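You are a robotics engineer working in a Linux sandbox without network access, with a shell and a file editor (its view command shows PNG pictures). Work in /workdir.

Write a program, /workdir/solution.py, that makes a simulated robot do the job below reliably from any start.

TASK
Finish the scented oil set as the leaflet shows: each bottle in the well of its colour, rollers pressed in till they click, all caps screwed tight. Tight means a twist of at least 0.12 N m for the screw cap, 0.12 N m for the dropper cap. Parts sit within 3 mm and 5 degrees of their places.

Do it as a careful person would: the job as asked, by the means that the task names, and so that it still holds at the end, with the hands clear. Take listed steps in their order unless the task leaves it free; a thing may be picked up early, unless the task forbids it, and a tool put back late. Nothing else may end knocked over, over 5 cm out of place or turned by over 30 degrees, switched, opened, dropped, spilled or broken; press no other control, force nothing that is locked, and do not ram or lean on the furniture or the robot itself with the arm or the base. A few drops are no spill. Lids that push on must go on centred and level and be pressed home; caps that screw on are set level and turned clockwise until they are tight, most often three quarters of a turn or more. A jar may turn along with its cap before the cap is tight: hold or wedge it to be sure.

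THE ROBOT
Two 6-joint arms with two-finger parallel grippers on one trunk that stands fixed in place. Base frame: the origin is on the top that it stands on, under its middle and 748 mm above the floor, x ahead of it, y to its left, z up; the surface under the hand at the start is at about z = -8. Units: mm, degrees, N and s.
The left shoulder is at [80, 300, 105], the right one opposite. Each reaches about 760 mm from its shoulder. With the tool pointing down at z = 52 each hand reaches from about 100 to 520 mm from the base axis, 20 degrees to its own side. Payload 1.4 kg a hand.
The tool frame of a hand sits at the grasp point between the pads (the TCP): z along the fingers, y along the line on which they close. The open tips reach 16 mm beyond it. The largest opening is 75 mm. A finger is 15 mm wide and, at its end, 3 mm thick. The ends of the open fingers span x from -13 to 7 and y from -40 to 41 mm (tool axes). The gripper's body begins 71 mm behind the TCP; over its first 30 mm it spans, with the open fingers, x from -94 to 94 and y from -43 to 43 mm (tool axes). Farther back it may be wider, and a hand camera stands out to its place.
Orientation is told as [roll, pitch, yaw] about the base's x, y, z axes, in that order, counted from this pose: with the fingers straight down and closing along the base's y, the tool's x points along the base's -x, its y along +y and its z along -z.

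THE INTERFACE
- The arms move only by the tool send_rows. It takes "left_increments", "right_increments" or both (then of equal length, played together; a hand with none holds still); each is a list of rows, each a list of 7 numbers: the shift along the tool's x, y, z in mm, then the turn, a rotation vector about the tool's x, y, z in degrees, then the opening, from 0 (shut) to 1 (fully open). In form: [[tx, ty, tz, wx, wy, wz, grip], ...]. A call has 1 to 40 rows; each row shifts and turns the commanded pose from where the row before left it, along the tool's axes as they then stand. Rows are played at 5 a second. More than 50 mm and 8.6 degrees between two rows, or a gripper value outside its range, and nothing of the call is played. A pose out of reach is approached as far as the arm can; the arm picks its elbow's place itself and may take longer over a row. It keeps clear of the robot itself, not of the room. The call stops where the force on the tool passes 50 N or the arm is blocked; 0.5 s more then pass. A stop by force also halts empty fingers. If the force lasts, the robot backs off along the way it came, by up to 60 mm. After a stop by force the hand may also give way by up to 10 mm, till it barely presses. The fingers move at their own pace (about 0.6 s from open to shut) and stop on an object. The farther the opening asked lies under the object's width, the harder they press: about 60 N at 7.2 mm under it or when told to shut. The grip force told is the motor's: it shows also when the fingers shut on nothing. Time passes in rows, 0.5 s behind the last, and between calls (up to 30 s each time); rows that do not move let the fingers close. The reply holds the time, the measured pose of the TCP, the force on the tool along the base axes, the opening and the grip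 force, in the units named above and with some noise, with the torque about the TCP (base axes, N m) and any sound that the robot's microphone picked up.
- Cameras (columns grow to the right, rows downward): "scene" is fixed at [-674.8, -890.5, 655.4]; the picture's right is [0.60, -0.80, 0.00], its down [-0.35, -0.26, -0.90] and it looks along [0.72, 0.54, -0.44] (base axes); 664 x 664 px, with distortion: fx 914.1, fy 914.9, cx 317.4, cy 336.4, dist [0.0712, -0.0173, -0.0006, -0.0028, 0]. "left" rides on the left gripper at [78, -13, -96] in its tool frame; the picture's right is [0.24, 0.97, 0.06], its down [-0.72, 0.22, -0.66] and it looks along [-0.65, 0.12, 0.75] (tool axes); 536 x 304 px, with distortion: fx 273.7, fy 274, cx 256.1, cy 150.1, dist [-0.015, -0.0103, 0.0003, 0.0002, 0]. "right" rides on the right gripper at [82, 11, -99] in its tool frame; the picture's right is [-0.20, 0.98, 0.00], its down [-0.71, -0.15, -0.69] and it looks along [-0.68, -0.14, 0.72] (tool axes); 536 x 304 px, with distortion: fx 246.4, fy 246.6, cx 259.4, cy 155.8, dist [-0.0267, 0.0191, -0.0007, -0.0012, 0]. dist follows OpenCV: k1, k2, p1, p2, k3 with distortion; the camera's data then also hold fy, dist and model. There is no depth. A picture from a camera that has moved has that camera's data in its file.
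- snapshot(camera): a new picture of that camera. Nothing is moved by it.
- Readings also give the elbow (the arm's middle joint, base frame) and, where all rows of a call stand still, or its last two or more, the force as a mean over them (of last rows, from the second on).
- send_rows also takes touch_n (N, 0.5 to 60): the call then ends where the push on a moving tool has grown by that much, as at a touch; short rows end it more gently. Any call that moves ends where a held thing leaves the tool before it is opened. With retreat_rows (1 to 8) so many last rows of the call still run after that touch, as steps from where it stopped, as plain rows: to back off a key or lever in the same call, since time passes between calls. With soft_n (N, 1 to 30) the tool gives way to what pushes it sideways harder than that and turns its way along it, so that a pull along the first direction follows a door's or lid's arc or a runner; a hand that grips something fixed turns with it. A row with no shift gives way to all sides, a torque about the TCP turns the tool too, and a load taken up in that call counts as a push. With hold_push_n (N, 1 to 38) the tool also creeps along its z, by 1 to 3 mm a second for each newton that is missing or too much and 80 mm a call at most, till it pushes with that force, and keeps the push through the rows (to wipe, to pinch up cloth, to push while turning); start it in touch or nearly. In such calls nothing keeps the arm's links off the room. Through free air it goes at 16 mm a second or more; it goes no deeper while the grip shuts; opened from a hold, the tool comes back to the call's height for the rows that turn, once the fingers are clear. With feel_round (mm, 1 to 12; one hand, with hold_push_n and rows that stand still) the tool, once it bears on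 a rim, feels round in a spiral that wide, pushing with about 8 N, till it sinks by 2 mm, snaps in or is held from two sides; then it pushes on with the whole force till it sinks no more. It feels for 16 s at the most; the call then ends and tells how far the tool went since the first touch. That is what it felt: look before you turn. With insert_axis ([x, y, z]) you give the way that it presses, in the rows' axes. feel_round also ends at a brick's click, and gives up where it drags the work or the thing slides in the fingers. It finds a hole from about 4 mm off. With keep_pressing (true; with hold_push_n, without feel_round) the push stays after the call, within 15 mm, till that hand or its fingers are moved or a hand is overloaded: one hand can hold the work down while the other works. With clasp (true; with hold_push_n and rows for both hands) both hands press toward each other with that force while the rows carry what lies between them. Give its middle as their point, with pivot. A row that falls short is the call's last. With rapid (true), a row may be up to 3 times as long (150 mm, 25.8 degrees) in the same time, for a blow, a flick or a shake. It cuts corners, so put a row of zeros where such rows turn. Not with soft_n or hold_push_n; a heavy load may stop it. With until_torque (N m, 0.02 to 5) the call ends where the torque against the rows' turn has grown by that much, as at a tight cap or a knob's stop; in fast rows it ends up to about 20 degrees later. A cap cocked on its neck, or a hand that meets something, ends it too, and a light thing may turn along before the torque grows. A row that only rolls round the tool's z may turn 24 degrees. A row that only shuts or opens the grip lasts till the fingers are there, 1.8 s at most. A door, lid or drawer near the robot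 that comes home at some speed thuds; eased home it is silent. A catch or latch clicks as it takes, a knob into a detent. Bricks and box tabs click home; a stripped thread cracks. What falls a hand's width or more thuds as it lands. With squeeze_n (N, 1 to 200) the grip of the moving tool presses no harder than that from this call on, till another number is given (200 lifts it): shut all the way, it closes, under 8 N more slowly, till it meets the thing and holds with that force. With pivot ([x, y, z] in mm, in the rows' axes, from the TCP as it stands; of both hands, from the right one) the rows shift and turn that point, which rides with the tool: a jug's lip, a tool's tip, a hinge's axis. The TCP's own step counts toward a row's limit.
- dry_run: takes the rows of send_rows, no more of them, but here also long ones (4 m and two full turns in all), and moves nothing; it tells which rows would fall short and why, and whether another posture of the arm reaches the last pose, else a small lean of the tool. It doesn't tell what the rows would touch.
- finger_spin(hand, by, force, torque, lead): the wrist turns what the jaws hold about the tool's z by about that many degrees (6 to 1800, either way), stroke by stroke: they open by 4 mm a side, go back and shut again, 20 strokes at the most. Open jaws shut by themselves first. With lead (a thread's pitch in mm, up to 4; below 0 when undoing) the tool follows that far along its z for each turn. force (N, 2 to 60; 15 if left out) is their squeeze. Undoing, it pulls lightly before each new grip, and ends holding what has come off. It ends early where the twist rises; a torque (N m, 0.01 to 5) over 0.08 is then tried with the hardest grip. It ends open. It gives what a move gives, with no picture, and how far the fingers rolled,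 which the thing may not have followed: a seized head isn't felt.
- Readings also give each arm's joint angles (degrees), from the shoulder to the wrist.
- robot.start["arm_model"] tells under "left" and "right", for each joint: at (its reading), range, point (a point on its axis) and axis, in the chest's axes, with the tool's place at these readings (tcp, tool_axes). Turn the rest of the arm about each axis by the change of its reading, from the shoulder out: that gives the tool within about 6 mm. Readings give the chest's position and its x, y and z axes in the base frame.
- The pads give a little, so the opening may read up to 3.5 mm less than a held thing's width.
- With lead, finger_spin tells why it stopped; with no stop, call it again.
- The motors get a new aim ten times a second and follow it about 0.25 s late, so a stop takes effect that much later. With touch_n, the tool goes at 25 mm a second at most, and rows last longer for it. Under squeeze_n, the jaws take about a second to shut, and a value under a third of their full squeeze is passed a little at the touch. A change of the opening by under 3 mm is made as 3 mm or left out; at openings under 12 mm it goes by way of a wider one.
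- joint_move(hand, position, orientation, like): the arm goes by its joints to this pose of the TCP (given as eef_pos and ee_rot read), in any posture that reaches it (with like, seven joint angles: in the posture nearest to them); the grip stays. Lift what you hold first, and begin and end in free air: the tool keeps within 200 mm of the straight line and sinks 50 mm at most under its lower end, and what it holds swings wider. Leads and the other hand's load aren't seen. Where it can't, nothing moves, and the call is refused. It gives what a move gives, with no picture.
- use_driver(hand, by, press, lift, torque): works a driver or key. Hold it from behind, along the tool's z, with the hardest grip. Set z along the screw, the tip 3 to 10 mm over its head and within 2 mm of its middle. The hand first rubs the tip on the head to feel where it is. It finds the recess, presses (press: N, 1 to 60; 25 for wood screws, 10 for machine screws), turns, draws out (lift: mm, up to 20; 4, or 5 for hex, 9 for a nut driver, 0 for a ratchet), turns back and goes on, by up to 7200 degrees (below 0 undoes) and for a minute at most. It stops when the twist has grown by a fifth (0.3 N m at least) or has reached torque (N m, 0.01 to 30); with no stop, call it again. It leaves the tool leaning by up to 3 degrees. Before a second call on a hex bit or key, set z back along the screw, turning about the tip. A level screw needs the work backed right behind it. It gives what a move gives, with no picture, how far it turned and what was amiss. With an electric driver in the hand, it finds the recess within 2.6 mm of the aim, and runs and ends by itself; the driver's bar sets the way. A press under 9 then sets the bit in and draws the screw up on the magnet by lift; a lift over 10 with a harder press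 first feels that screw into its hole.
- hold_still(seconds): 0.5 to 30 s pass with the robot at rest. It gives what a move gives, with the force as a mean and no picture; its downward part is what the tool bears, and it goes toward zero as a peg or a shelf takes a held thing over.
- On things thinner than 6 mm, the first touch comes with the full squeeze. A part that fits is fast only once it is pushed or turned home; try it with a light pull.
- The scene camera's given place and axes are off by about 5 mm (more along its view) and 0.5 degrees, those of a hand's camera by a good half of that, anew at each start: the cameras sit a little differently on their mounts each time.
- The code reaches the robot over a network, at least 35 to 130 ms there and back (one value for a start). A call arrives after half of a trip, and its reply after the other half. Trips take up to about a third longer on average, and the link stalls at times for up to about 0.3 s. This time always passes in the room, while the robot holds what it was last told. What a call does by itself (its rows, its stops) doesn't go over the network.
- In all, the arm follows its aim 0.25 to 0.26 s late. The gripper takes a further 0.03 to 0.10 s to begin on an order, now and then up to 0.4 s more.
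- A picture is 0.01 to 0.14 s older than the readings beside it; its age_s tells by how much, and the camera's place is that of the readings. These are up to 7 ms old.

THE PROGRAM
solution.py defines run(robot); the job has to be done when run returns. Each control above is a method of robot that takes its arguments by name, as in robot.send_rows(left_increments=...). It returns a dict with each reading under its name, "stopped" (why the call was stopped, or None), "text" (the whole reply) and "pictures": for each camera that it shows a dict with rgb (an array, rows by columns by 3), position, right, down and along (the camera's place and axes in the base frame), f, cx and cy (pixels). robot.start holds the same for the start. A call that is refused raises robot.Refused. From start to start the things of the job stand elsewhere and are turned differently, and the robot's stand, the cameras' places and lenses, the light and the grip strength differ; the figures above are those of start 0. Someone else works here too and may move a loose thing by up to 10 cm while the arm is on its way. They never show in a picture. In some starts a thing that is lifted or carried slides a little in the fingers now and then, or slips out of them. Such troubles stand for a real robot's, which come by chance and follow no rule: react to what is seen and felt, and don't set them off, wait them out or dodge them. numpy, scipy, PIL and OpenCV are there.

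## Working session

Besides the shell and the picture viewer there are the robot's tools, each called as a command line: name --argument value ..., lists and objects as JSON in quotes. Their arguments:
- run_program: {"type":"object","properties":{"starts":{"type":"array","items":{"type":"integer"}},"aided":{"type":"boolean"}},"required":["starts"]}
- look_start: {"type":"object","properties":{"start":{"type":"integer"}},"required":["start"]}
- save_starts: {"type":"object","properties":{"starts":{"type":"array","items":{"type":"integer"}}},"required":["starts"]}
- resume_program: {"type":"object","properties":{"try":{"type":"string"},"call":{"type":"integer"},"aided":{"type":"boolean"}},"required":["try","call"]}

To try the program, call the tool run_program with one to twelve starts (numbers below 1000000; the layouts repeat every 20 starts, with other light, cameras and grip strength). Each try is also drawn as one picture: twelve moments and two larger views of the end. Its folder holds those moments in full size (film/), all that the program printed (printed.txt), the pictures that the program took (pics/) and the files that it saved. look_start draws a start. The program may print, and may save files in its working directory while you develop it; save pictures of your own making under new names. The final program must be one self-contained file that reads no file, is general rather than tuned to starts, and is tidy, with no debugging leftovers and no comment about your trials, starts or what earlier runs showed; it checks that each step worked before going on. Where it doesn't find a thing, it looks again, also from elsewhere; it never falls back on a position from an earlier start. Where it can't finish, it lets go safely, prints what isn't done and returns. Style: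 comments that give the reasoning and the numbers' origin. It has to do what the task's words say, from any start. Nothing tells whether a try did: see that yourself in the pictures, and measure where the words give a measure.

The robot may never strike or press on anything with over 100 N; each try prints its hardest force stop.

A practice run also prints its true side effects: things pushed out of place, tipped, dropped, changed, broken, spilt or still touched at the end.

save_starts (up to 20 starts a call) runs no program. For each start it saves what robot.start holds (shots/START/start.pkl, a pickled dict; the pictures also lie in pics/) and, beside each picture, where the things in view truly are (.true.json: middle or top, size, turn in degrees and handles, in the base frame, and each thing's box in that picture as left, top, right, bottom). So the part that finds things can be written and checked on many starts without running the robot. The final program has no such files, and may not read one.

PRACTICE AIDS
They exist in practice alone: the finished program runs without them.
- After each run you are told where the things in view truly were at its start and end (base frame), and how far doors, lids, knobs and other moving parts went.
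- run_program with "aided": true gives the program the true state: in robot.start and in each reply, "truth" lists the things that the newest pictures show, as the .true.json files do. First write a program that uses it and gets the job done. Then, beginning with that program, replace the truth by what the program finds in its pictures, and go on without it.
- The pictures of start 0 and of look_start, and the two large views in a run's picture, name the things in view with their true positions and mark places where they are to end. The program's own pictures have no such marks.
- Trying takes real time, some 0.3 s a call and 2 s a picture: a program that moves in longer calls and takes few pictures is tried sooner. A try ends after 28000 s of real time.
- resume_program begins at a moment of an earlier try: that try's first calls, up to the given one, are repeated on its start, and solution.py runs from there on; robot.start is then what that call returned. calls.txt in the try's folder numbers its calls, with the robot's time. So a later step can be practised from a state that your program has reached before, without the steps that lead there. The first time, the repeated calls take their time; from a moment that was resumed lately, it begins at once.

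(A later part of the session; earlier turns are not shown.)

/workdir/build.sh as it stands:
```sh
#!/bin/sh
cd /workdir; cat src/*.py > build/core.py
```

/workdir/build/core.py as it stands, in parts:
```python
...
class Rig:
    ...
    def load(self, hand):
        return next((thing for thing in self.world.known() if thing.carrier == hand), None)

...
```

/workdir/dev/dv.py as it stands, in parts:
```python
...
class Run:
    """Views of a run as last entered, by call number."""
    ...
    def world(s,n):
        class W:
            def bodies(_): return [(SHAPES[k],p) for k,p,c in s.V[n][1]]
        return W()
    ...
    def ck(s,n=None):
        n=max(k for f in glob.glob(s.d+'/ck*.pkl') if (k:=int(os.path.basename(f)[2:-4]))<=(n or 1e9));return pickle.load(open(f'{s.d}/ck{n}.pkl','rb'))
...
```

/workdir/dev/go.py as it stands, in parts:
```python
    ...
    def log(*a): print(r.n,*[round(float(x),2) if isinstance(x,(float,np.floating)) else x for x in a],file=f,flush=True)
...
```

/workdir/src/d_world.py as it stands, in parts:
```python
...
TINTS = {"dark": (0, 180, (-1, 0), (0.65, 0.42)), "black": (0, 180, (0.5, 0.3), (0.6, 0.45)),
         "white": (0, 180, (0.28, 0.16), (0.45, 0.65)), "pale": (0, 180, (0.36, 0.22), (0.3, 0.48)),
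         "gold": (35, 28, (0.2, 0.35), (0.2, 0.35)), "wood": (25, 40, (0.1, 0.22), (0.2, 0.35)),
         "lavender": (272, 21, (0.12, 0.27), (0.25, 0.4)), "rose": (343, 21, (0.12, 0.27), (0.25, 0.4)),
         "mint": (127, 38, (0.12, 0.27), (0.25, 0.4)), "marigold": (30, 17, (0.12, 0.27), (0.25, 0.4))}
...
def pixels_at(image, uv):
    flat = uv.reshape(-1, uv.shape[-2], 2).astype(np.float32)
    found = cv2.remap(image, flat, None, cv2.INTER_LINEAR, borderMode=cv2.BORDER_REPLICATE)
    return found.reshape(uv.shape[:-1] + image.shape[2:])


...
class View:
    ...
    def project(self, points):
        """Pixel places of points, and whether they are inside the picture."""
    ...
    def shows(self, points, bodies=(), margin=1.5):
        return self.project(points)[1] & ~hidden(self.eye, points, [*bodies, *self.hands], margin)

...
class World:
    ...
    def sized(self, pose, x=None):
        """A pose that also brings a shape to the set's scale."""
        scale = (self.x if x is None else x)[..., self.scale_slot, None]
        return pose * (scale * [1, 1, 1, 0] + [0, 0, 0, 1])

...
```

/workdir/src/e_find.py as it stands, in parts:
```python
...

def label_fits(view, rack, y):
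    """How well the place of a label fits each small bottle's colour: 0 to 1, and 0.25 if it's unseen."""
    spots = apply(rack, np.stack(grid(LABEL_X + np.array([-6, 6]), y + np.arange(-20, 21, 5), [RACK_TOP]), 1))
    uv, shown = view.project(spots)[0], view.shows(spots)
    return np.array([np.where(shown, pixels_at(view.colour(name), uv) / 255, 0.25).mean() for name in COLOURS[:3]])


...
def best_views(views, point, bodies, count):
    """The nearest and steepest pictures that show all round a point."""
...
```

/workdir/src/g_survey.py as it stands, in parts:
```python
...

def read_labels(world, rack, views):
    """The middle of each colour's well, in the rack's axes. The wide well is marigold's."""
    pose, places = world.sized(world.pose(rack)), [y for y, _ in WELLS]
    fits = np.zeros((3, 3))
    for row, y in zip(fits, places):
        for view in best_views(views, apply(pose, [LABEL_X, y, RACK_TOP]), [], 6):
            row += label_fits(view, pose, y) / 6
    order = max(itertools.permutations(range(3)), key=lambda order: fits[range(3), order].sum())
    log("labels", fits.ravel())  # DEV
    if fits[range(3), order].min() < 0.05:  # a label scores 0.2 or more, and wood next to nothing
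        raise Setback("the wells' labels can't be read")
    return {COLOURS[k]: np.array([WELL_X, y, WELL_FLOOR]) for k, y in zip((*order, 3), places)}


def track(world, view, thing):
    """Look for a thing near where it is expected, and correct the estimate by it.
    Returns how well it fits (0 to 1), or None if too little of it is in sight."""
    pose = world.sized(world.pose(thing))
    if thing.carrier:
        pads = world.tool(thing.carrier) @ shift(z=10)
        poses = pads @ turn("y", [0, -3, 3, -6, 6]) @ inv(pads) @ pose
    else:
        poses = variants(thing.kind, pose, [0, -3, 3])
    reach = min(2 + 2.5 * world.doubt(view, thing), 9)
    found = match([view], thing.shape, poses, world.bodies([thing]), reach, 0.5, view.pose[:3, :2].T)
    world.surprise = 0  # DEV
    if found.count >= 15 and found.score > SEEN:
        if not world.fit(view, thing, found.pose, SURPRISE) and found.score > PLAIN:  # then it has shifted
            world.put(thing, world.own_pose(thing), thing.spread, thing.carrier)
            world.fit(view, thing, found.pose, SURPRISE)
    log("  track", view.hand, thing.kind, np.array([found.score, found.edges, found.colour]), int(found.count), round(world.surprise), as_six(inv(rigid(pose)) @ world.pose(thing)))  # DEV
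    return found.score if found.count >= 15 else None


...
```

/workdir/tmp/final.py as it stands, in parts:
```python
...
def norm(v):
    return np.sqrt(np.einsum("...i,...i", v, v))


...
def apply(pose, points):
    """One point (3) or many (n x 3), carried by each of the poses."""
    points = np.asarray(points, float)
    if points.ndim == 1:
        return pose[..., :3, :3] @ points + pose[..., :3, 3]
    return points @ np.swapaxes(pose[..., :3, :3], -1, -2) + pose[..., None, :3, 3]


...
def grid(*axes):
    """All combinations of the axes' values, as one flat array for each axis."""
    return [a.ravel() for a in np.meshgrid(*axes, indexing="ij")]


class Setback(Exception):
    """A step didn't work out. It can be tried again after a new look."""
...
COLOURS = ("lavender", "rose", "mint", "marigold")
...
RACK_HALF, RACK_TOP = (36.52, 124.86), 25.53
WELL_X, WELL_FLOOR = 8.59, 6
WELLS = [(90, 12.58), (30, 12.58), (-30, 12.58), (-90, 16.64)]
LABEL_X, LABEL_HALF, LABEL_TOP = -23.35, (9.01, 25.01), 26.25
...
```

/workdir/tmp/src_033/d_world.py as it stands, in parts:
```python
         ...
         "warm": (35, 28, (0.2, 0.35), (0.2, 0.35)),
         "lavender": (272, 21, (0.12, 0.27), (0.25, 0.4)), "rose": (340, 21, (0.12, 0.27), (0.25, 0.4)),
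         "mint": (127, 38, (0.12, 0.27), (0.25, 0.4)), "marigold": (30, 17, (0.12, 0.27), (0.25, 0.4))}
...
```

View /workdir/tmp/a.png

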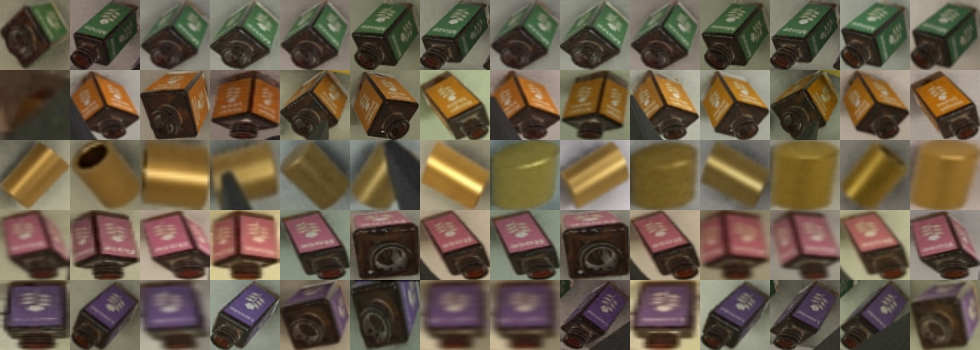

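```bash
cd /workdir && cat > tmp/hu4.py <<'E'
import sys,glob,pickle,numpy as np,cv2
T=[]
for d in sorted(glob.glob('/workdir/shots/*'),key=lambda d:int(d.split('/')[-1])):
    s=d.split('/')[-1]
    if not int(sys.argv[1])<=int(s)<=int(sys.argv[2]): continue
    p=pickle.load(open(d+'/start.pkl','rb'))['pictures']['scene']
    l=np.array([p['right'],p['down'],p['along']])@(np.array([300,30,20])-p['position']);u,v=(l[:2]/l[2]*p['f']+[p['cx'],p['cy']]).astype(int)
    im=p['rgb'][v-55:v+55,u-100:u+100].astype(float);im=np.ascontiguousarray(np.clip(im/np.percentile(im.reshape(-1,3),80,0)*200,0,255).astype(np.uint8));cv2.putText(im,s,(2,105),0,.45,(255,255,0));T.append(im)
T+=[T[0]*0]*(-len(T)%7)
cv2.imwrite('/workdir/tmp/a.png',np.vstack([np.hstack(T[i:i+7]) for i in range(0,len(T),7)])[...,::-1])
E
python3 tmp/hu4.py 0 2000
```

```text
(no output)
```

View /workdir/tmp/a.png

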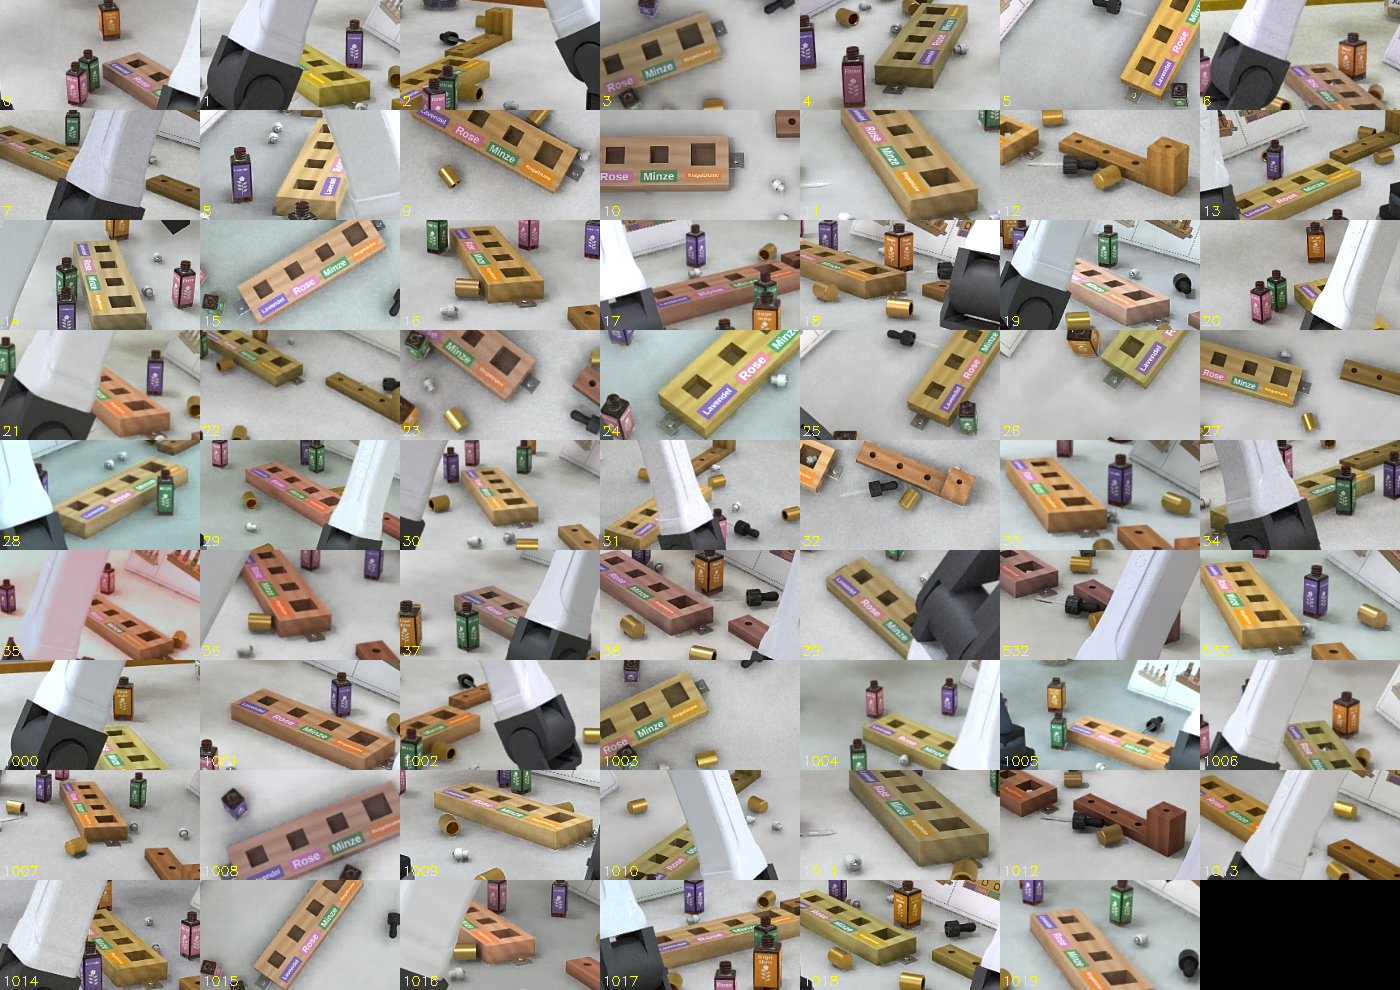

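```bash
cd /workdir && python3 - <<'E'
def sub(p,old,new):
    s=open(p).read();assert s.count(old)==1,(p,old);open(p,'w').write(s.replace(old,new))
sub('src/d_world.py','"rose": (343,','"rose": (340,')
sub('src/e_find.py','''def label_fits(view, rack, y):
    """How well the place of a label fits each small bottle's colour: 0 to 1, and 0.25 if it's unseen."""
    spots = apply(rack, np.stack(grid(LABEL_X + np.array([-6, 6]), y + np.arange(-20, 21, 5), [RACK_TOP]), 1))
    uv, shown = view.project(spots)[0], view.shows(spots)
''','''def label_pixels(view, rack, y):
    """Where spots on a well's label are in a picture, and which of them it shows."""
    spots = apply(rack, np.stack(grid(LABEL_X + np.array([-6, 6]), y + np.arange(-20, 21, 5), [RACK_TOP]), 1))
    return view.project(spots)[0], view.shows(spots)


def label_fits(view, rack, y):
    """How well the place of a label fits each small bottle's colour: 0 to 1, and 0.25 if it's unseen."""
    uv, shown = label_pixels(view, rack, y)
''')
s=open('src/g_survey.py').read();a=s.index('def read_labels');b=s.index('def track(')
s=s[:a]+'''def read_labels(world, rack, views):
    """The middle of each colour's well, in the rack's axes. The labels share the wood's tinge, which
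    can take rose half way to lavender. So the colours are dealt out as fits all four hues best."""
    pose, places, hues = world.sized(world.pose(rack)), [y for y, _ in WELLS], []
    for y in places:
        seen = []
        for view in best_views(views, apply(pose, [LABEL_X, y, RACK_TOP]), [], 6):
            uv, shown = label_pixels(view, pose, y)
            seen.append(pixels_at(view.image, uv)[shown])
        hues.append(cv2.cvtColor(np.median(np.vstack(seen), 0)[None, None], cv2.COLOR_RGB2HSV)[0, 0, 0])
    misses = np.abs((np.subtract.outer(hues, [TINTS[name][0] for name in COLOURS]) + 180) % 360 - 180)
    orders = [(*small, 3) for small in itertools.permutations(range(3))]  # only the wide well takes marigold
    order = min(orders, key=lambda order: norm(misses[range(4), order]))
    log("labels", np.array(hues))  # DEV
    if misses[range(4), order].max() > 60:  # about as far as rose is from lavender
        raise Setback("the wells' labels can't be read")
    return {COLOURS[k]: np.array([WELL_X, y, WELL_FLOOR]) for k, y in zip(order, places)}


'''+s[b:]
open('src/g_survey.py','w').write(s)
E
./build.sh; cat > tmp/lb2.py <<'E'
import sys;sys.path[:0]=['/workdir/build','/workdir/dev']
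from go import *
core.log=print
R=Run(sys.argv[1]);job=R.ck();views=[R.view(n) for n in sorted(R.V) if 21<n<130]
print(read_labels(job.world,job.rack,views))
E
python3 tmp/lb2.py runs/061_start532; dev/final && cp solution.py tmp/solution_062.py && cp solution.py tmp/final.py && python3 tmp/lint.py
```

```text
labels [254.08 303.96 113.41  10.65]
{'lavender': array([ 8.59, 90.  ,  6.  ]), 'rose': array([ 8.59, 30.  ,  6.  ]), 'mint': array([  8.59, -30.  ,   6.  ]), 'marigold': array([  8.59, -90.  ,   6.  ])}
2949 lines, longest 117
unused in table_maps {'total'}
unused in match_shading {'score'}
[]
```

run_program --starts '[532,1012,1006]'

```text
start 532: the program ran to its end; ended at 2601 s after 1629 calls; force stops 0; side effects: none; picture: runs/063_start532/film.png
truly, at the start (base frame, mm): lavender oil bottle middle [429.0, 569.0, 31.0], turned -168.0 degrees; rose oil bottle middle [366.0, 604.0, 31.0], turned -21.0 degrees; mint oil bottle middle [428.0, 250.0, 31.0], turned 161.0 degrees; marigold oil bottle middle [331.0, 443.0, 33.0], turned 168.0 degrees; roller insert middle [80.0, -21.0, 3.0], turned 115.0 degrees; screw cap middle [302.0, 16.0, 7.0], turned -9.0 degrees; screw cap middle [271.0, -174.0, 7.0], turned 36.0 degrees; screw cap middle [383.0, 197.0, 7.0], turned 138.0 degrees; dropper cap middle [286.0, 85.0, 8.0], turned 128.0 degrees; lavender jar middle [638.0, -215.0, 64.0], turned -123.0 degrees; mint jar middle [619.0, -106.0, 65.0], turned -81.0 degrees
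truly, at the end (base frame, mm): lavender oil bottle middle [282.0, 394.0, 38.0], turned 180.0 degrees; marigold oil bottle middle [291.0, 203.0, 40.0], turned -179.0 degrees; screw cap middle [288.0, 267.0, 77.0], turned 99.0 degrees; dropper cap middle [291.0, 203.0, 64.0], turned 90.0 degrees; copper helmet middle [282.0, -788.0, 25.0], turned -87.0 degrees; leaflet middle [609.0, 373.0, 131.0], turned -86.0 degrees; copper column middle [397.0, -772.0, 28.0], turned -87.0 degrees
Setback: the roller doesn't go in
The set is finished.

start 1012: the program ran to its end; ended at 2766 s after 1696 calls; force stops 0; side effects: none; picture: runs/063_start1012/film.png
truly, at the start (base frame, mm): lavender oil bottle middle [429.0, 569.0, 31.0], turned -168.0 degrees; rose oil bottle middle [366.0, 604.0, 31.0], turned -21.0 degrees; mint oil bottle middle [428.0, 250.0, 31.0], turned 161.0 degrees; marigold oil bottle middle [331.0, 443.0, 33.0], turned 168.0 degrees; roller insert middle [80.0, -21.0, 3.0], turned 115.0 degrees; screw cap middle [301.0, 16.0, 7.0], turned 171.0 degrees; screw cap middle [383.0, 197.0, 7.0], turned -42.0 degrees; dropper cap middle [286.0, 85.0, 8.0], turned 128.0 degrees; lavender jar middle [638.0, -215.0, 64.0], turned -123.0 degrees; mint jar middle [619.0, -106.0, 65.0], turned -81.0 degrees
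truly, at the end (base frame, mm): lavender oil bottle middle [282.0, 394.0, 38.0], turned 180.0 degrees; rose oil bottle middle [285.0, 331.0, 38.0], turned 0.0 degrees; mint oil bottle middle [288.0, 267.0, 38.0], turned 180.0 degrees; marigold oil bottle middle [291.0, 203.0, 40.0], turned -179.0 degrees; screw cap middle [288.0, 267.0, 77.0], turned 105.0 degrees; screw cap middle [282.0, 394.0, 77.0], turned 28.0 degrees; screw cap middle [285.0, 331.0, 77.0], turned -2.0 degrees; dropper cap middle [291.0, 203.0, 64.0], turned 48.0 degrees; copper helmet middle [282.0, -788.0, 25.0], turned -87.0 degrees; leaflet middle [609.0, 373.0, 131.0], turned -86.0 degrees; copper column middle [397.0, -772.0, 28.0], turned -87.0 degrees
Setback: the dropper isn't where it was
The set is finished.

start 1006: the program ran to its end; ended at 2794 s after 1707 calls; force stops 0; side effects: none; picture: runs/063_start1006/film.png
truly, at the start (base frame, mm): lavender oil bottle middle [232.0, 99.0, 27.0], turned 80.0 degrees; rose oil bottle middle [109.0, -16.0, 27.0], turned 26.0 degrees; mint oil bottle middle [101.0, 120.0, 27.0], turned -153.0 degrees; marigold oil bottle middle [356.0, -22.0, 29.0], turned -154.0 degrees; roller insert middle [282.0, -108.0, 10.0], turned 52.0 degrees; screw cap middle [186.0, -136.0, 5.0], turned 110.0 degrees; roller insert middle [230.0, -399.0, 0.0], turned -70.0 degrees; screw cap middle [229.0, -317.0, 5.0], turned -154.0 degrees; roller insert middle [328.0, -203.0, 0.0], turned -51.0 degrees; screw cap middle [331.0, -134.0, 5.0], turned -34.0 degrees; dropper cap middle [220.0, -185.0, 6.0], turned -99.0 degrees; leaflet middle [547.0, -174.0, 133.0], turned -89.0 degrees; camomile jar middle [656.0, 333.0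, 70.0], turned -38.0 degrees; mint jar middle [618.0, -542.0, 70.0], turned -126.0 degrees
truly, at the end (base frame, mm): lavender oil bottle middle [292.0, -43.0, 33.0], turned 82.0 degrees; rose oil bottle middle [287.0, -104.0, 33.0], turned 82.0 degrees; mint oil bottle middle [282.0, -164.0, 33.0], turned 173.0 degrees; marigold oil bottle middle [276.0, -225.0, 35.0], turned 173.0 degrees; screw cap middle [292.0, -43.0, 71.0], turned 21.0 degrees; screw cap middle [287.0, -104.0, 71.0], turned -9.0 degrees; screw cap middle [282.0, -164.0, 71.0], turned -23.0 degrees; dropper cap middle [276.0, -225.0, 58.0], turned -4.0 degrees; leaflet middle [547.0, -174.0, 133.0], turned -89.0 degrees; mint jar middle [618.0, -542.0, 70.0], turned -126.0 degrees
The set is finished.
```

run_program --starts '[540,541,542,543,544,545,546,547,548,549]'

```text
start 540: the program ran to its end; ended at 2324 s after 1433 calls; force stops 0; side effects: none; picture: runs/064_start540/film.png
truly, at the start (base frame, mm): lavender oil bottle middle [445.0, -69.0, 25.0], turned -160.0 degrees; rose oil bottle middle [180.0, -6.0, 25.0], turned -168.0 degrees; mint oil bottle middle [222.0, 9.0, 25.0], turned -88.0 degrees; marigold oil bottle middle [388.0, 117.0, 27.0], turned -35.0 degrees; roller insert middle [193.0, -249.0, -1.0], turned 6.0 degrees; screw cap middle [122.0, -544.0, 3.0], turned 76.0 degrees; roller insert middle [416.0, -208.0, -1.0], turned -83.0 degrees; screw cap middle [310.0, -224.0, 3.0], turned -91.0 degrees; roller insert middle [221.0, -379.0, -1.0], turned -42.0 degrees; screw cap middle [203.0, -531.0, 3.0], turned -143.0 degrees; dropper cap middle [335.0, -338.0, 4.0], turned -168.0 degrees; leaflet middle [561.0, -281.0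, 133.0], turned -109.0 degrees; camomile jar middle [712.0, 309.0, 67.0], turned -70.0 degrees; mint jar middle [559.0, -597.0, 67.0], turned -170.0 degrees
truly, at the end (base frame, mm): lavender oil bottle middle [297.0, -24.0, 31.0], turned -107.0 degrees; rose oil bottle middle [283.0, -81.0, 31.0], turned 163.0 degrees; mint oil bottle middle [269.0, -138.0, 31.0], turned -104.0 degrees; marigold oil bottle middle [254.0, -194.0, 33.0], turned -16.0 degrees; screw cap middle [297.0, -24.0, 67.0], turned -72.0 degrees; screw cap middle [269.0, -138.0, 67.0], turned -120.0 degrees; screw cap middle [283.0, -81.0, 67.0], turned -134.0 degrees; dropper cap middle [254.0, -194.0, 55.0], turned -56.0 degrees; lavender jar middle [423.0, -712.0, 62.0], turned -133.0 degrees; leaflet middle [561.0, -281.0, 133.0], turned -109.0 degrees; mint jar middle [559.0, -597.0, 67.0], turned -170.0 degrees
Setback: the dropper has slid in the fingers
The set is finished.

start 541: the program ran to its end; ended at 2593 s after 1500 calls; force stops 0; side effects: none; picture: runs/064_start541/film.png
truly, at the start (base frame, mm): lavender oil bottle middle [395.0, 20.0, 26.0], turned -30.0 degrees; rose oil bottle middle [107.0, 36.0, 26.0], turned -64.0 degrees; mint oil bottle middle [203.0, 186.0, 26.0], turned 46.0 degrees; marigold oil bottle middle [219.0, 346.0, 28.0], turned 151.0 degrees; roller insert middle [298.0, -158.0, -1.0], turned 56.0 degrees; screw cap middle [25.0, -172.0, 3.0], turned -101.0 degrees; roller insert middle [153.0, 35.0, -1.0], turned 47.0 degrees; screw cap middle [270.0, -230.0, 3.0], turned -120.0 degrees; roller insert middle [392.0, -258.0, -1.0], turned -118.0 degrees; screw cap middle [403.0, -79.0, 3.0], turned 57.0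 degrees; mint jar middle [650.0, -415.0, 62.0], turned -107.0 degrees; leaflet middle [581.0, -50.0, 133.0], turned -98.0 degrees; camomile jar middle [681.0, 474.0, 62.0], turned -30.0 degrees
truly, at the end (base frame, mm): lavender oil bottle middle [319.0, 105.0, 32.0], turned -5.0 degrees; rose oil bottle middle [316.0, 44.0, 32.0], turned -5.0 degrees; mint oil bottle middle [313.0, -17.0, 32.0], turned 85.0 degrees; marigold oil bottle middle [311.0, -78.0, 34.0], turned 86.0 degrees; screw cap middle [313.0, -17.0, 71.0], turned -96.0 degrees; screw cap middle [319.0, 105.0, 71.0], turned -2.0 degrees; screw cap middle [316.0, 44.0, 71.0], turned -43.0 degrees; dropper cap middle [311.0, -78.0, 57.0], turned -83.0 degrees
Setback: no free way for the right arm
The set is finished.

start 542: the program ran to its end; ended at 2543 s after 1564 calls; force stops 0; side effects: none; picture: runs/064_start542/film.png
truly, at the start (base frame, mm): lavender oil bottle middle [334.0, 563.0, 26.0], turned -44.0 degrees; rose oil bottle middle [277.0, 344.0, 26.0], turned 138.0 degrees; mint oil bottle middle [286.0, 281.0, 26.0], turned -166.0 degrees; marigold oil bottle middle [415.0, 230.0, 28.0], turned -53.0 degrees; roller insert middle [121.0, -115.0, -1.0], turned -95.0 degrees; screw cap middle [283.0, 207.0, 3.0], turned 170.0 degrees; roller insert middle [456.0, 177.0, -1.0], turned 8.0 degrees; screw cap middle [137.0, 27.0, 3.0], turned -146.0 degrees; roller insert middle [214.0, 231.0, -1.0], turned 175.0 degrees; screw cap middle [432.0, -232.0, 3.0], turned -9.0 degrees; dropper cap middle [422.0, -66.0, 7.0], turned 23.0 degrees; lavender jar middle [594.0, -385.0, 58.0], turned -111.0 degrees; mint jar middle [665.0, -238.0, 65.0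], turned -88.0 degrees; leaflet middle [687.0, 166.0, 136.0], turned -98.0 degrees
truly, at the end (base frame, mm): lavender oil bottle middle [366.0, 293.0, 32.0], turned -9.0 degrees; rose oil bottle middle [360.0, 234.0, 32.0], turned 171.0 degrees; mint oil bottle middle [354.0, 174.0, 32.0], turned 171.0 degrees; marigold oil bottle middle [348.0, 115.0, 34.0], turned -8.0 degrees; screw cap middle [360.0, 234.0, 69.0], turned 14.0 degrees; screw cap middle [354.0, 174.0, 69.0], turned 45.0 degrees; screw cap middle [366.0, 293.0, 69.0], turned 49.0 degrees; dropper cap middle [348.0, 115.0, 56.0], turned 30.0 degrees; lavender jar middle [594.0, -385.0, 58.0], turned -111.0 degrees
The set is finished.

start 543: the program ran to its end; ended at 2112 s after 1317 calls; force stops 0; side effects: none; picture: runs/064_start543/film.png
truly, at the start (base frame, mm): lavender oil bottle middle [404.0, 75.0, 30.0], turned -34.0 degrees; rose oil bottle middle [507.0, 371.0, 30.0], turned -45.0 degrees; mint oil bottle middle [284.0, 151.0, 30.0], turned -83.0 degrees; roller insert middle [431.0, -180.0, 4.0], turned 157.0 degrees; screw cap middle [422.0, -70.0, 8.0], turned -55.0 degrees; roller insert middle [513.0, 9.0, 4.0], turned 23.0 degrees; screw cap middle [233.0, -187.0, 8.0], turned -13.0 degrees; roller insert middle [252.0, 108.0, 4.0], turned -117.0 degrees; screw cap middle [232.0, 46.0, 8.0], turned -107.0 degrees; dropper cap middle [337.0, -124.0, 9.0], turned 139.0 degrees; mint jar middle [686.0, -288.0, 68.0], turned -154.0 degrees; lavender jar middle [642.0, -456.0, 60.0], turned -39.0 degrees; leaflet middle [649.0, 26.0, 128.0], turned -89.0 degrees; camomile jar middle [668.0, 591.0, 68.0], turned -59.0 degrees
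truly, at the end (base frame, mm): lavender oil bottle middle [345.0, 212.0, 36.0], turned -6.0 degrees; rose oil bottle middle [343.0, 154.0, 36.0], turned -4.0 degrees; mint oil bottle middle [340.0, 95.0, 36.0], turned -95.0 degrees; marigold oil bottle middle [337.0, 37.0, 38.0], turned -95.0 degrees; screw cap middle [345.0, 212.0, 72.0], turned 83.0 degrees; screw cap middle [340.0, 95.0, 72.0], turned 76.0 degrees; screw cap middle [343.0, 154.0, 72.0], turned 42.0 degrees; dropper cap middle [337.0, 37.0, 59.0], turned 54.0 degrees; lavender jar middle [642.0, -456.0, 60.0], turned -39.0 degrees
The set is finished.

start 544: the program ran to its end; ended at 2512 s after 1485 calls; force stops 0; side effects: none; picture: runs/064_start544/film.png
truly, at the start (base frame, mm): lavender oil bottle middle [437.0, 23.0, 31.0], turned 21.0 degrees; rose oil bottle middle [342.0, 124.0, 31.0], turned 13.0 degrees; mint oil bottle middle [158.0, -18.0, 31.0], turned -41.0 degrees; marigold oil bottle middle [252.0, 286.0, 33.0], turned -78.0 degrees; roller insert middle [239.0, -41.0, 4.0], turned 31.0 degrees; screw cap middle [401.0, -280.0, 8.0], turned 154.0 degrees; roller insert middle [348.0, -115.0, 4.0], turned -98.0 degrees; screw cap middle [344.0, -206.0, 8.0], turned -59.0 degrees; roller insert middle [424.0, -212.0, 4.0], turned -165.0 degrees; screw cap middle [433.0, -144.0, 8.0], turned 144.0 degrees; dropper cap middle [401.0, -470.0, 9.0], turned -157.0 degrees; leaflet middle [598.0, -114.0, 119.0], turned -103.0 degrees; mint jar middle [630.0, -487.0, 72.0], turned -48.0 degrees; camomile jar middle [693.0, 372.0, 72.0], turned -21.0 degrees; lavender jar middle [574.0, -637.0, 63.0], turned -45.0 degrees
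truly, at the end (base frame, mm): lavender oil bottle middle [302.0, 35.0, 37.0], turned 85.0 degrees; rose oil bottle middle [300.0, -26.0, 37.0], turned -5.0 degrees; mint oil bottle middle [298.0, -87.0, 37.0], turned -95.0 degrees; marigold oil bottle middle [295.0, -148.0, 39.0], turned 176.0 degrees; screw cap middle [298.0, -87.0, 75.0], turned -91.0 degrees; screw cap middle [302.0, 35.0, 75.0], turned 14.0 degrees; screw cap middle [300.0, -26.0, 75.0], turned -95.0 degrees; dropper cap middle [295.0, -148.0, 62.0], turned -38.0 degrees; lavender jar middle [574.0, -637.0, 63.0], turned -45.0 degrees; mint jar middle [630.0, -487.0, 72.0], turned -48.0 degrees
Setback: the roller isn't where it was
The set is finished.

start 545: the program ran to its end; ended at 2384 s after 1485 calls; force stops 0; side effects: none; picture: runs/064_start545/film.png
truly, at the start (base frame, mm): lavender oil bottle middle [82.0, 125.0, 29.0], turned 166.0 degrees; rose oil bottle middle [167.0, 189.0, 29.0], turned -163.0 degrees; mint oil bottle middle [166.0, 32.0, 29.0], turned -67.0 degrees; marigold oil bottle middle [299.0, 151.0, 31.0], turned 115.0 degrees; roller insert middle [92.0, -447.0, 2.0], turned -30.0 degrees; screw cap middle [204.0, -377.0, 6.0], turned -100.0 degrees; roller insert middle [138.0, -87.0, 2.0], turned -105.0 degrees; screw cap middle [372.0, -311.0, 6.0], turned -54.0 degrees; dropper cap middle [328.0, -72.0, 7.0], turned 7.0 degrees; camomile jar middle [568.0, 393.0, 71.0], turned -110.0 degrees; leaflet middle [554.0, -126.0, 127.0], turned -99.0 degrees; mint jar middle [606.0, -473.0, 71.0], turned -70.0 degrees; lavender jar middle [544.0, -624.0, 60.0], turned -46.0 degrees
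truly, at the end (base frame, mm): lavender oil bottle middle [239.0, 8.0, 35.0], turned 179.0 degrees; rose oil bottle middle [238.0, -53.0, 35.0], turned -4.0 degrees; mint oil bottle middle [236.0, -115.0, 35.0], turned -4.0 degrees; marigold oil bottle middle [235.0, -176.0, 37.0], turned 86.0 degrees; screw cap middle [236.0, -115.0, 73.0], turned 162.0 degrees; screw cap middle [239.0, 8.0, 73.0], turned -161.0 degrees; screw cap middle [238.0, -53.0, 73.0], turned 123.0 degrees; dropper cap middle [235.0, -176.0, 60.0], turned 127.0 degrees; camomile jar middle [568.0, 393.0, 71.0], turned -110.0 degrees; lavender jar middle [544.0, -624.0, 60.0], turned -46.0 degrees; mint jar middle [606.0, -473.0, 71.0], turned -70.0 degrees
Setback: the mint has slid in the fingers
The set is finished.

start 546: the program ran to its end; ended at 2492 s after 1489 calls; force stops 0; side effects: none; picture: runs/064_start546/film.png
truly, at the start (base frame, mm): lavender oil bottle middle [232.0, 99.0, 27.0], turned 80.0 degrees; rose oil bottle middle [109.0, -16.0, 27.0], turned 26.0 degrees; mint oil bottle middle [101.0, 120.0, 27.0], turned -153.0 degrees; marigold oil bottle middle [356.0, -22.0, 29.0], turned -154.0 degrees; screw cap middle [186.0, -136.0, 5.0], turned 110.0 degrees; roller insert middle [230.0, -399.0, 0.0], turned -70.0 degrees; screw cap middle [229.0, -317.0, 5.0], turned -154.0 degrees; roller insert middle [328.0, -203.0, 0.0], turned -51.0 degrees; screw cap middle [337.0, -139.0, 5.0], turned -34.0 degrees; dropper cap middle [220.0, -185.0, 6.0], turned -99.0 degrees; leaflet middle [547.0, -174.0, 133.0], turned -89.0 degrees; camomile jar middle [656.0, 333.0, 70.0], turned -38.0 degrees; mint jar middle [618.0, -542.0,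 70.0], turned -126.0 degrees
truly, at the end (base frame, mm): lavender oil bottle middle [292.0, -43.0, 33.0], turned 82.0 degrees; rose oil bottle middle [287.0, -104.0, 33.0], turned 82.0 degrees; mint oil bottle middle [282.0, -165.0, 33.0], turned 172.0 degrees; marigold oil bottle middle [276.0, -225.0, 35.0], turned 173.0 degrees; screw cap middle [292.0, -43.0, 71.0], turned 22.0 degrees; screw cap middle [287.0, -104.0, 71.0], turned -15.0 degrees; screw cap middle [282.0, -165.0, 71.0], turned -47.0 degrees; dropper cap middle [276.0, -225.0, 58.0], turned 26.0 degrees; leaflet middle [547.0, -174.0, 133.0], turned -89.0 degrees; mint jar middle [618.0, -542.0, 70.0], turned -126.0 degrees
The set is finished.

start 547: the program ran to its end; ended at 2256 s after 1399 calls; force stops 0; side effects: none; picture: runs/064_start547/film.png
truly, at the start (base frame, mm): lavender oil bottle middle [201.0, 226.0, 24.0], turned 56.0 degrees; rose oil bottle middle [234.0, 368.0, 24.0], turned 57.0 degrees; mint oil bottle middle [372.0, 203.0, 24.0], turned -36.0 degrees; roller insert middle [353.0, 89.0, -1.0], turned -78.0 degrees; screw cap middle [152.0, 161.0, 2.0], turned 155.0 degrees; roller insert middle [226.0, -253.0, -1.0], turned 71.0 degrees; screw cap middle [258.0, -5.0, 2.0], turned 46.0 degrees; roller insert middle [428.0, 65.0, -1.0], turned -92.0 degrees; screw cap middle [471.0, -238.0, 2.0], turned -82.0 degrees; dropper cap middle [132.0, 90.0, 3.0], turned -158.0 degrees; leaflet middle [623.0, 119.0, 131.0], turned -78.0 degrees; lavender jar middle [673.0, -317.0, 53.0], turned -35.0 degrees; mint jar middle [754.0, -205.0, 68.0], turned -59.0 degrees; camomile jar middle [550.0, 680.0, 68.0], turned -52.0 degrees
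truly, at the end (base frame, mm): lavender oil bottle middle [277.0, 241.0, 29.0], turned -173.0 degrees; rose oil bottle middle [287.0, 186.0, 29.0], turned 98.0 degrees; mint oil bottle middle [297.0, 130.0, 29.0], turned 8.0 degrees; marigold oil bottle middle [307.0, 74.0, 31.0], turned -82.0 degrees; screw cap middle [287.0, 186.0, 64.0], turned -111.0 degrees; screw cap middle [277.0, 241.0, 64.0], turned -92.0 degrees; screw cap middle [297.0, 130.0, 64.0], turned -33.0 degrees; dropper cap middle [307.0, 74.0, 52.0], turned -5.0 degrees; camomile jar middle [550.0, 680.0, 68.0], turned -52.0 degrees
Setback: the roller doesn't go in
The set is finished.

start 548: the program ran to its end; ended at 2244 s after 1384 calls; force stops 0; side effects: none; picture: runs/064_start548/film.png
truly, at the start (base frame, mm): lavender oil bottle middle [345.0, 114.0, 31.0], turned 124.0 degrees; rose oil bottle middle [223.0, 205.0, 31.0], turned 55.0 degrees; mint oil bottle middle [219.0, -15.0, 31.0], turned -128.0 degrees; marigold oil bottle middle [340.0, 265.0, 33.0], turned 150.0 degrees; roller insert middle [354.0, 182.0, 6.0], turned -43.0 degrees; screw cap middle [518.0, -331.0, 10.0], turned 15.0 degrees; roller insert middle [388.0, -46.0, 6.0], turned -54.0 degrees; screw cap middle [430.0, -168.0, 10.0], turned -44.0 degrees; roller insert middle [401.0, -82.0, 6.0], turned -62.0 degrees; screw cap middle [479.0, -286.0, 10.0], turned 71.0 degrees; dropper cap middle [233.0, -318.0, 11.0], turned 120.0 degrees; leaflet middle [582.0, 49.0, 140.0], turned -80.0 degrees; camomile jar middle [525.0, 570.0, 73.0], turned -6.0 degrees; mint jar middle [716.0, -278.0, 73.0], turned -98.0 degrees; lavender jar middle [711.0, -460.0, 69.0], turned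 -13.0 degrees
truly, at the end (base frame, mm): lavender oil bottle middle [272.0, 97.0, 37.0], turned -170.0 degrees; rose oil bottle middle [284.0, 42.0, 37.0], turned 100.0 degrees; mint oil bottle middle [296.0, -13.0, 37.0], turned -170.0 degrees; marigold oil bottle middle [308.0, -68.0, 39.0], turned 100.0 degrees; screw cap middle [296.0, -13.0, 72.0], turned -131.0 degrees; screw cap middle [272.0, 97.0, 72.0], turned -108.0 degrees; screw cap middle [284.0, 42.0, 72.0], turned -170.0 degrees; dropper cap middle [308.0, -68.0, 60.0], turned -133.0 degrees
Setback: the left arm was stopped: stopped in row 1 (left hand): the held thing left the tool; the commanded pose is now the measured one
Setback: the left arm was stopped: stopped in row 1 (left hand): the held thing left the tool; the commanded pose is now the measured one
Setback: no free way for the left arm
The set is finished.

start 549: the program ran to its end; ended at 2470 s after 1546 calls; force stops 0; side effects: none; picture: runs/064_start549/film.png
truly, at the start (base frame, mm): lavender oil bottle middle [489.0, 178.0, 35.0], turned -43.0 degrees; rose oil bottle middle [351.0, 298.0, 35.0], turned -166.0 degrees; mint oil bottle middle [474.0, 133.0, 35.0], turned 86.0 degrees; marigold oil bottle middle [621.0, 331.0, 38.0], turned -131.0 degrees; screw cap middle [396.0, 3.0, 12.0], turned -20.0 degrees; roller insert middle [182.0, 20.0, 8.0], turned -58.0 degrees; screw cap middle [255.0, 102.0, 12.0], turned -122.0 degrees; screw cap middle [123.0, -75.0, 12.0], turned -4.0 degrees; dropper cap middle [387.0, -293.0, 13.0], turned -128.0 degrees; mint jar middle [604.0, -403.0, 76.0], turned -153.0 degrees; lavender jar middle [620.0, -561.0, 67.0], turned -138.0 degrees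; leaflet middle [655.0, -22.0, 141.0], turned -95.0 degrees
truly, at the end (base frame, mm): lavender oil bottle middle [369.0, 152.0, 42.0], turned -13.0 degrees; rose oil bottle middle [359.0, 89.0, 42.0], turned 167.0 degrees; mint oil bottle middle [348.0, 27.0, 42.0], turned 168.0 degrees; marigold oil bottle middle [337.0, -35.0, 44.0], turned -102.0 degrees; screw cap middle [348.0, 27.0, 81.0], turned 77.0 degrees; screw cap middle [359.0, 89.0, 81.0], turned 136.0 degrees; screw cap middle [369.0, 152.0, 81.0], turned -64.0 degrees; dropper cap middle [337.0, -35.0, 67.0], turned 98.0 degrees; mint jar middle [604.0, -403.0, 76.0], turned -153.0 degrees; lavender jar middle [620.0, -561.0, 67.0], turned -138.0 degrees
The set is finished.
```

```bash
cd /workdir && cat dev/ends; dev/ends 064; cmp solution.py runs/064_start549/solution.py && echo same; cat src/j_fasten.py; tail -5 runs/064_start540/calls.txt | cut -c1-250; for d in runs/064_*; do echo $d snaps $(grep -ci "snap[^s]" $d/calls.txt) $(grep -ci "crack\|thud" $d/calls.txt); done
```

```text
#!/usr/bin/env python3
"""ends RUN [k]: last hand pictures"""
import sys,glob,cv2,numpy as np,re
ims=[];k=int((sys.argv+['1'])[2])
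for d in sorted(glob.glob('/workdir/runs/'+sys.argv[1]+'_start*')):
    f=sorted(glob.glob(d+'/pics/*.png')+glob.glob(d+'/pics/*.jpg'),key=lambda f:int(re.findall(r'\d+',f.split('/')[-1])[0]))[-k]
    im=cv2.imread(f);cv2.putText(im,d[-3:]+' '+f.split('/')[-1],(4,16),0,.5,(0,255,255));ims.append(cv2.resize(im,(536,304)))
ims+=[0*ims[0]]*(-len(ims)%3)
cv2.imwrite('/workdir/tmp/a.png',np.vstack([np.hstack(ims[i:i+3]) for i in range(0,len(ims),3)]))
same


# ----------------------------------------------------------------------------------------
# Pressing and screwing, with a grip from straight above: the wrist is too soft for it aslant.
# ----------------------------------------------------------------------------------------
FULL_SQUEEZE = 200  # N; this lifts the limit
MOST_PUSH = 42  # N: push fits take up to 32, friction takes some, and the robot stops at 50
TIGHT = 2 * 0.12  # N m: twice what is asked, as the reading scatters by 0.03
PITCH, THREAD = 2.1, 7.3  # mm that a cap sinks in one turn, and in all
SPIN_STEP = 6  # degrees a row


def stack_of(world, thing):
    """A bottle with all that is on it."""
    return [other for other in world.known() if other.kind not in ("rack", "holder")
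            and norm((world.middle(other) - world.middle(thing))[:2]) < 10]


def upright_stroke(rig, thing):
    """The holds of the hand that can turn a thing farthest, clockwise as seen from above.
    Their merit is the room that the joints have left for pushing."""
    world, strokes = rig.world, []
    grip = side_grip(thing.kind, world.scale, 0, 11)
    spins = turn("z", -np.arange(0, 720, SPIN_STEP))
    tools = world.pose(thing) @ spins @ inv(grip.held)
    for hand, arm in rig.arms.items():
        upright, q = world.joints(hand, tools), rig.leaned(hand, tools)
        good = (joint_room(upright) > -4) & (joint_room(q) > 0.2) & (np.abs(q[:, 5]) < JOINT_HIGH[5] - 3)
        if good.any():
            good[good] = rig.clearance(hand, q[good], grip.opening, stack_of(world, thing)) > 6
        merits = np.minimum(joint_room(upright), joint_room(upright + arm.lead_for(-MOST_PUSH * Z, TIP_MIDDLE, q)))
        for run in np.split(np.arange(len(good)), np.nonzero(~good)[0]):
            worth = np.sum(good[run] * np.minimum(joint_room(upright[run]) + 6, 12)) if len(run) else 0
            strokes.append((worth, [Hold(merits[k], hand, grip, spins[k]) for k in run if good[k]]))
    stroke = max(strokes, key=lambda stroke: stroke[0])[1]
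    log("stroke", len(stroke), stroke and stroke[0].hand, np.round([hold.merit for hold in stroke[::6]]))  # DEV
    if len(stroke) < 5:
        raise NoWay(f"no grip from above on the {thing.kind}")
    return stroke


def press_in(rig, thing):
    """Push a roller ever harder, till it is heard to snap in."""
    world, hold = rig.world, max(upright_stroke(rig, thing), key=lambda hold: hold.merit)
    arm = rig.arms[hold.hand]
    approach(rig, thing, hold)
    close_on(rig, thing, hold, FULL_SQUEEZE)
    tool = world.tool(hold.hand)

    def push(force):
        tool[2, 3] = world.tool(hold.hand)[2, 3]
        q = rig.leaned(hold.hand, tool)
        arm.send([q + arm.droop + arm.lead_for(-force * Z, TIP_MIDDLE, q)])
        log("  press", force, rig.miss(hold.hand, tool, TIP_MIDDLE)[:2], tool[2, 3], arm.force, arm.sounds)  # DEV

    for force in np.linspace(3, MOST_PUSH, 14):
        push(force)
        if rig.heard("snap"):
            break
    for share in (1, 0.6, 0.3, 0):  # the arm is bent, and has to straighten before it lets go
        push(share * force)
    let_go(rig, hold.hand)
    if not rig.heard("snap"):
        raise Setback("the roller didn't click")


def twist(rig, thing, hold, angles):
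    """Take the hand through angles about a cap's axis, clockwise from a hold, with a light push.
    Returns the torque that is read against it."""
    world, arm = rig.world, rig.arms[hold.hand]
    tools = world.pose(thing) @ turn("z", -np.array(angles)) @ hold.spin @ inv(hold.grip.held)
    tools[:, 2, 3] = world.tool(hold.hand)[2, 3]
    path = rig.leaned(hold.hand, tools)
    arm.follow(list(path), push=arm.lead_for(-3 * Z, TIP_MIDDLE, path), contact=None)
    return arm.moment[2]


def is_tight(torques):
    """Two readings at the mark, or one well over it, as the next step may double the torque."""
    return np.mean(torques[-2:]) >= TIGHT or torques[-1] >= 1.25 * TIGHT


def screw_on(rig, thing, tight_height):
    """Turn a cap stroke by stroke, with a grip that slips before it can strip the thread. Once
    the torque rises, go on in small steps with the full grip. The square well holds the bottle."""
    world, stroke = rig.world, upright_stroke(rig, thing)
    hold, span = stroke[0], SPIN_STEP * (len(stroke) - 1)
    arm, idle, torques, turned, snug_at = rig.arms[hold.hand], [0.07] * 3, [0, 0], 0, -np.inf
    approach(rig, thing, hold)
    while turned < 1.5 * 360 * THREAD / PITCH:
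        angle = squeeze = 0
        while angle < span and not is_tight(torques):
            snug = turned + angle < snug_at + 12
            wanted = FULL_SQUEEZE if snug or turned > 360 * THREAD / PITCH else CARRY_SQUEEZE + 5
            if squeeze < wanted:
                close_on(rig, thing, hold, squeeze := wanted)
            angles = np.minimum(angle + (np.array([2]) if snug else SPIN_STEP * np.arange(1, 5)), span)
            reading, angle = twist(rig, thing, hold, angles), angles[-1]
            torques.append(reading - np.median(idle))  # what the free cap reads is the wrist's friction
            if torques[-1] > 0.07:
                snug_at = turned + angle
            else:
                idle.append(reading)
            if snug and len(torques) > 16 and np.percentile(torques[-16:], 20) > 0.65 * TIGHT:
                torques += [TIGHT] * 2  # the pads slip, but well over what is asked
        log("  stroke", turned, angle, arm.width, np.median(idle), (100 * np.array(torques[-24:])).astype(int) if snug_at > turned else "", arm.sounds)  # DEV
        turned += angle
        pose = world.pose(thing)
        pose[2, 3] = max(pose[2, 3] - world.scale * PITCH * angle / 360, tight_height)
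        world.put(thing, pose, ON_BOTTLE)
        if is_tight(torques):
            return let_go(rig, hold.hand)
        relax(rig, hold.hand)
        arm.grip(hold.grip.opening)
        tools = np.array([pose @ back.spin @ inv(hold.grip.held) for back in stroke[::-1]])
        arm.follow(list(rig.leaned(hold.hand, tools)))
        rig.settle(hold.hand, tools[-1], (1, 1, 1.5, 2.5, 2.5, 4), TIP_MIDDLE)
    raise Setback(f"the {thing.kind} doesn't get tight")
1429 2314.7 s snapshot
1430 2320.1 s send_rows
1431 2320.1 s snapshot
1432 2322.7 s send_rows
1433 2323.5 s joint_move
runs/064_start540 snaps 0 0
runs/064_start541 snaps 0 0
runs/064_start542 snaps 0 0
runs/064_start543 snaps 0 0
runs/064_start544 snaps 0 0
runs/064_start545 snaps 0 0
runs/064_start546 snaps 0 0
runs/064_start547 snaps 0 0
runs/064_start548 snaps 0 0
runs/064_start549 snaps 0 0
```

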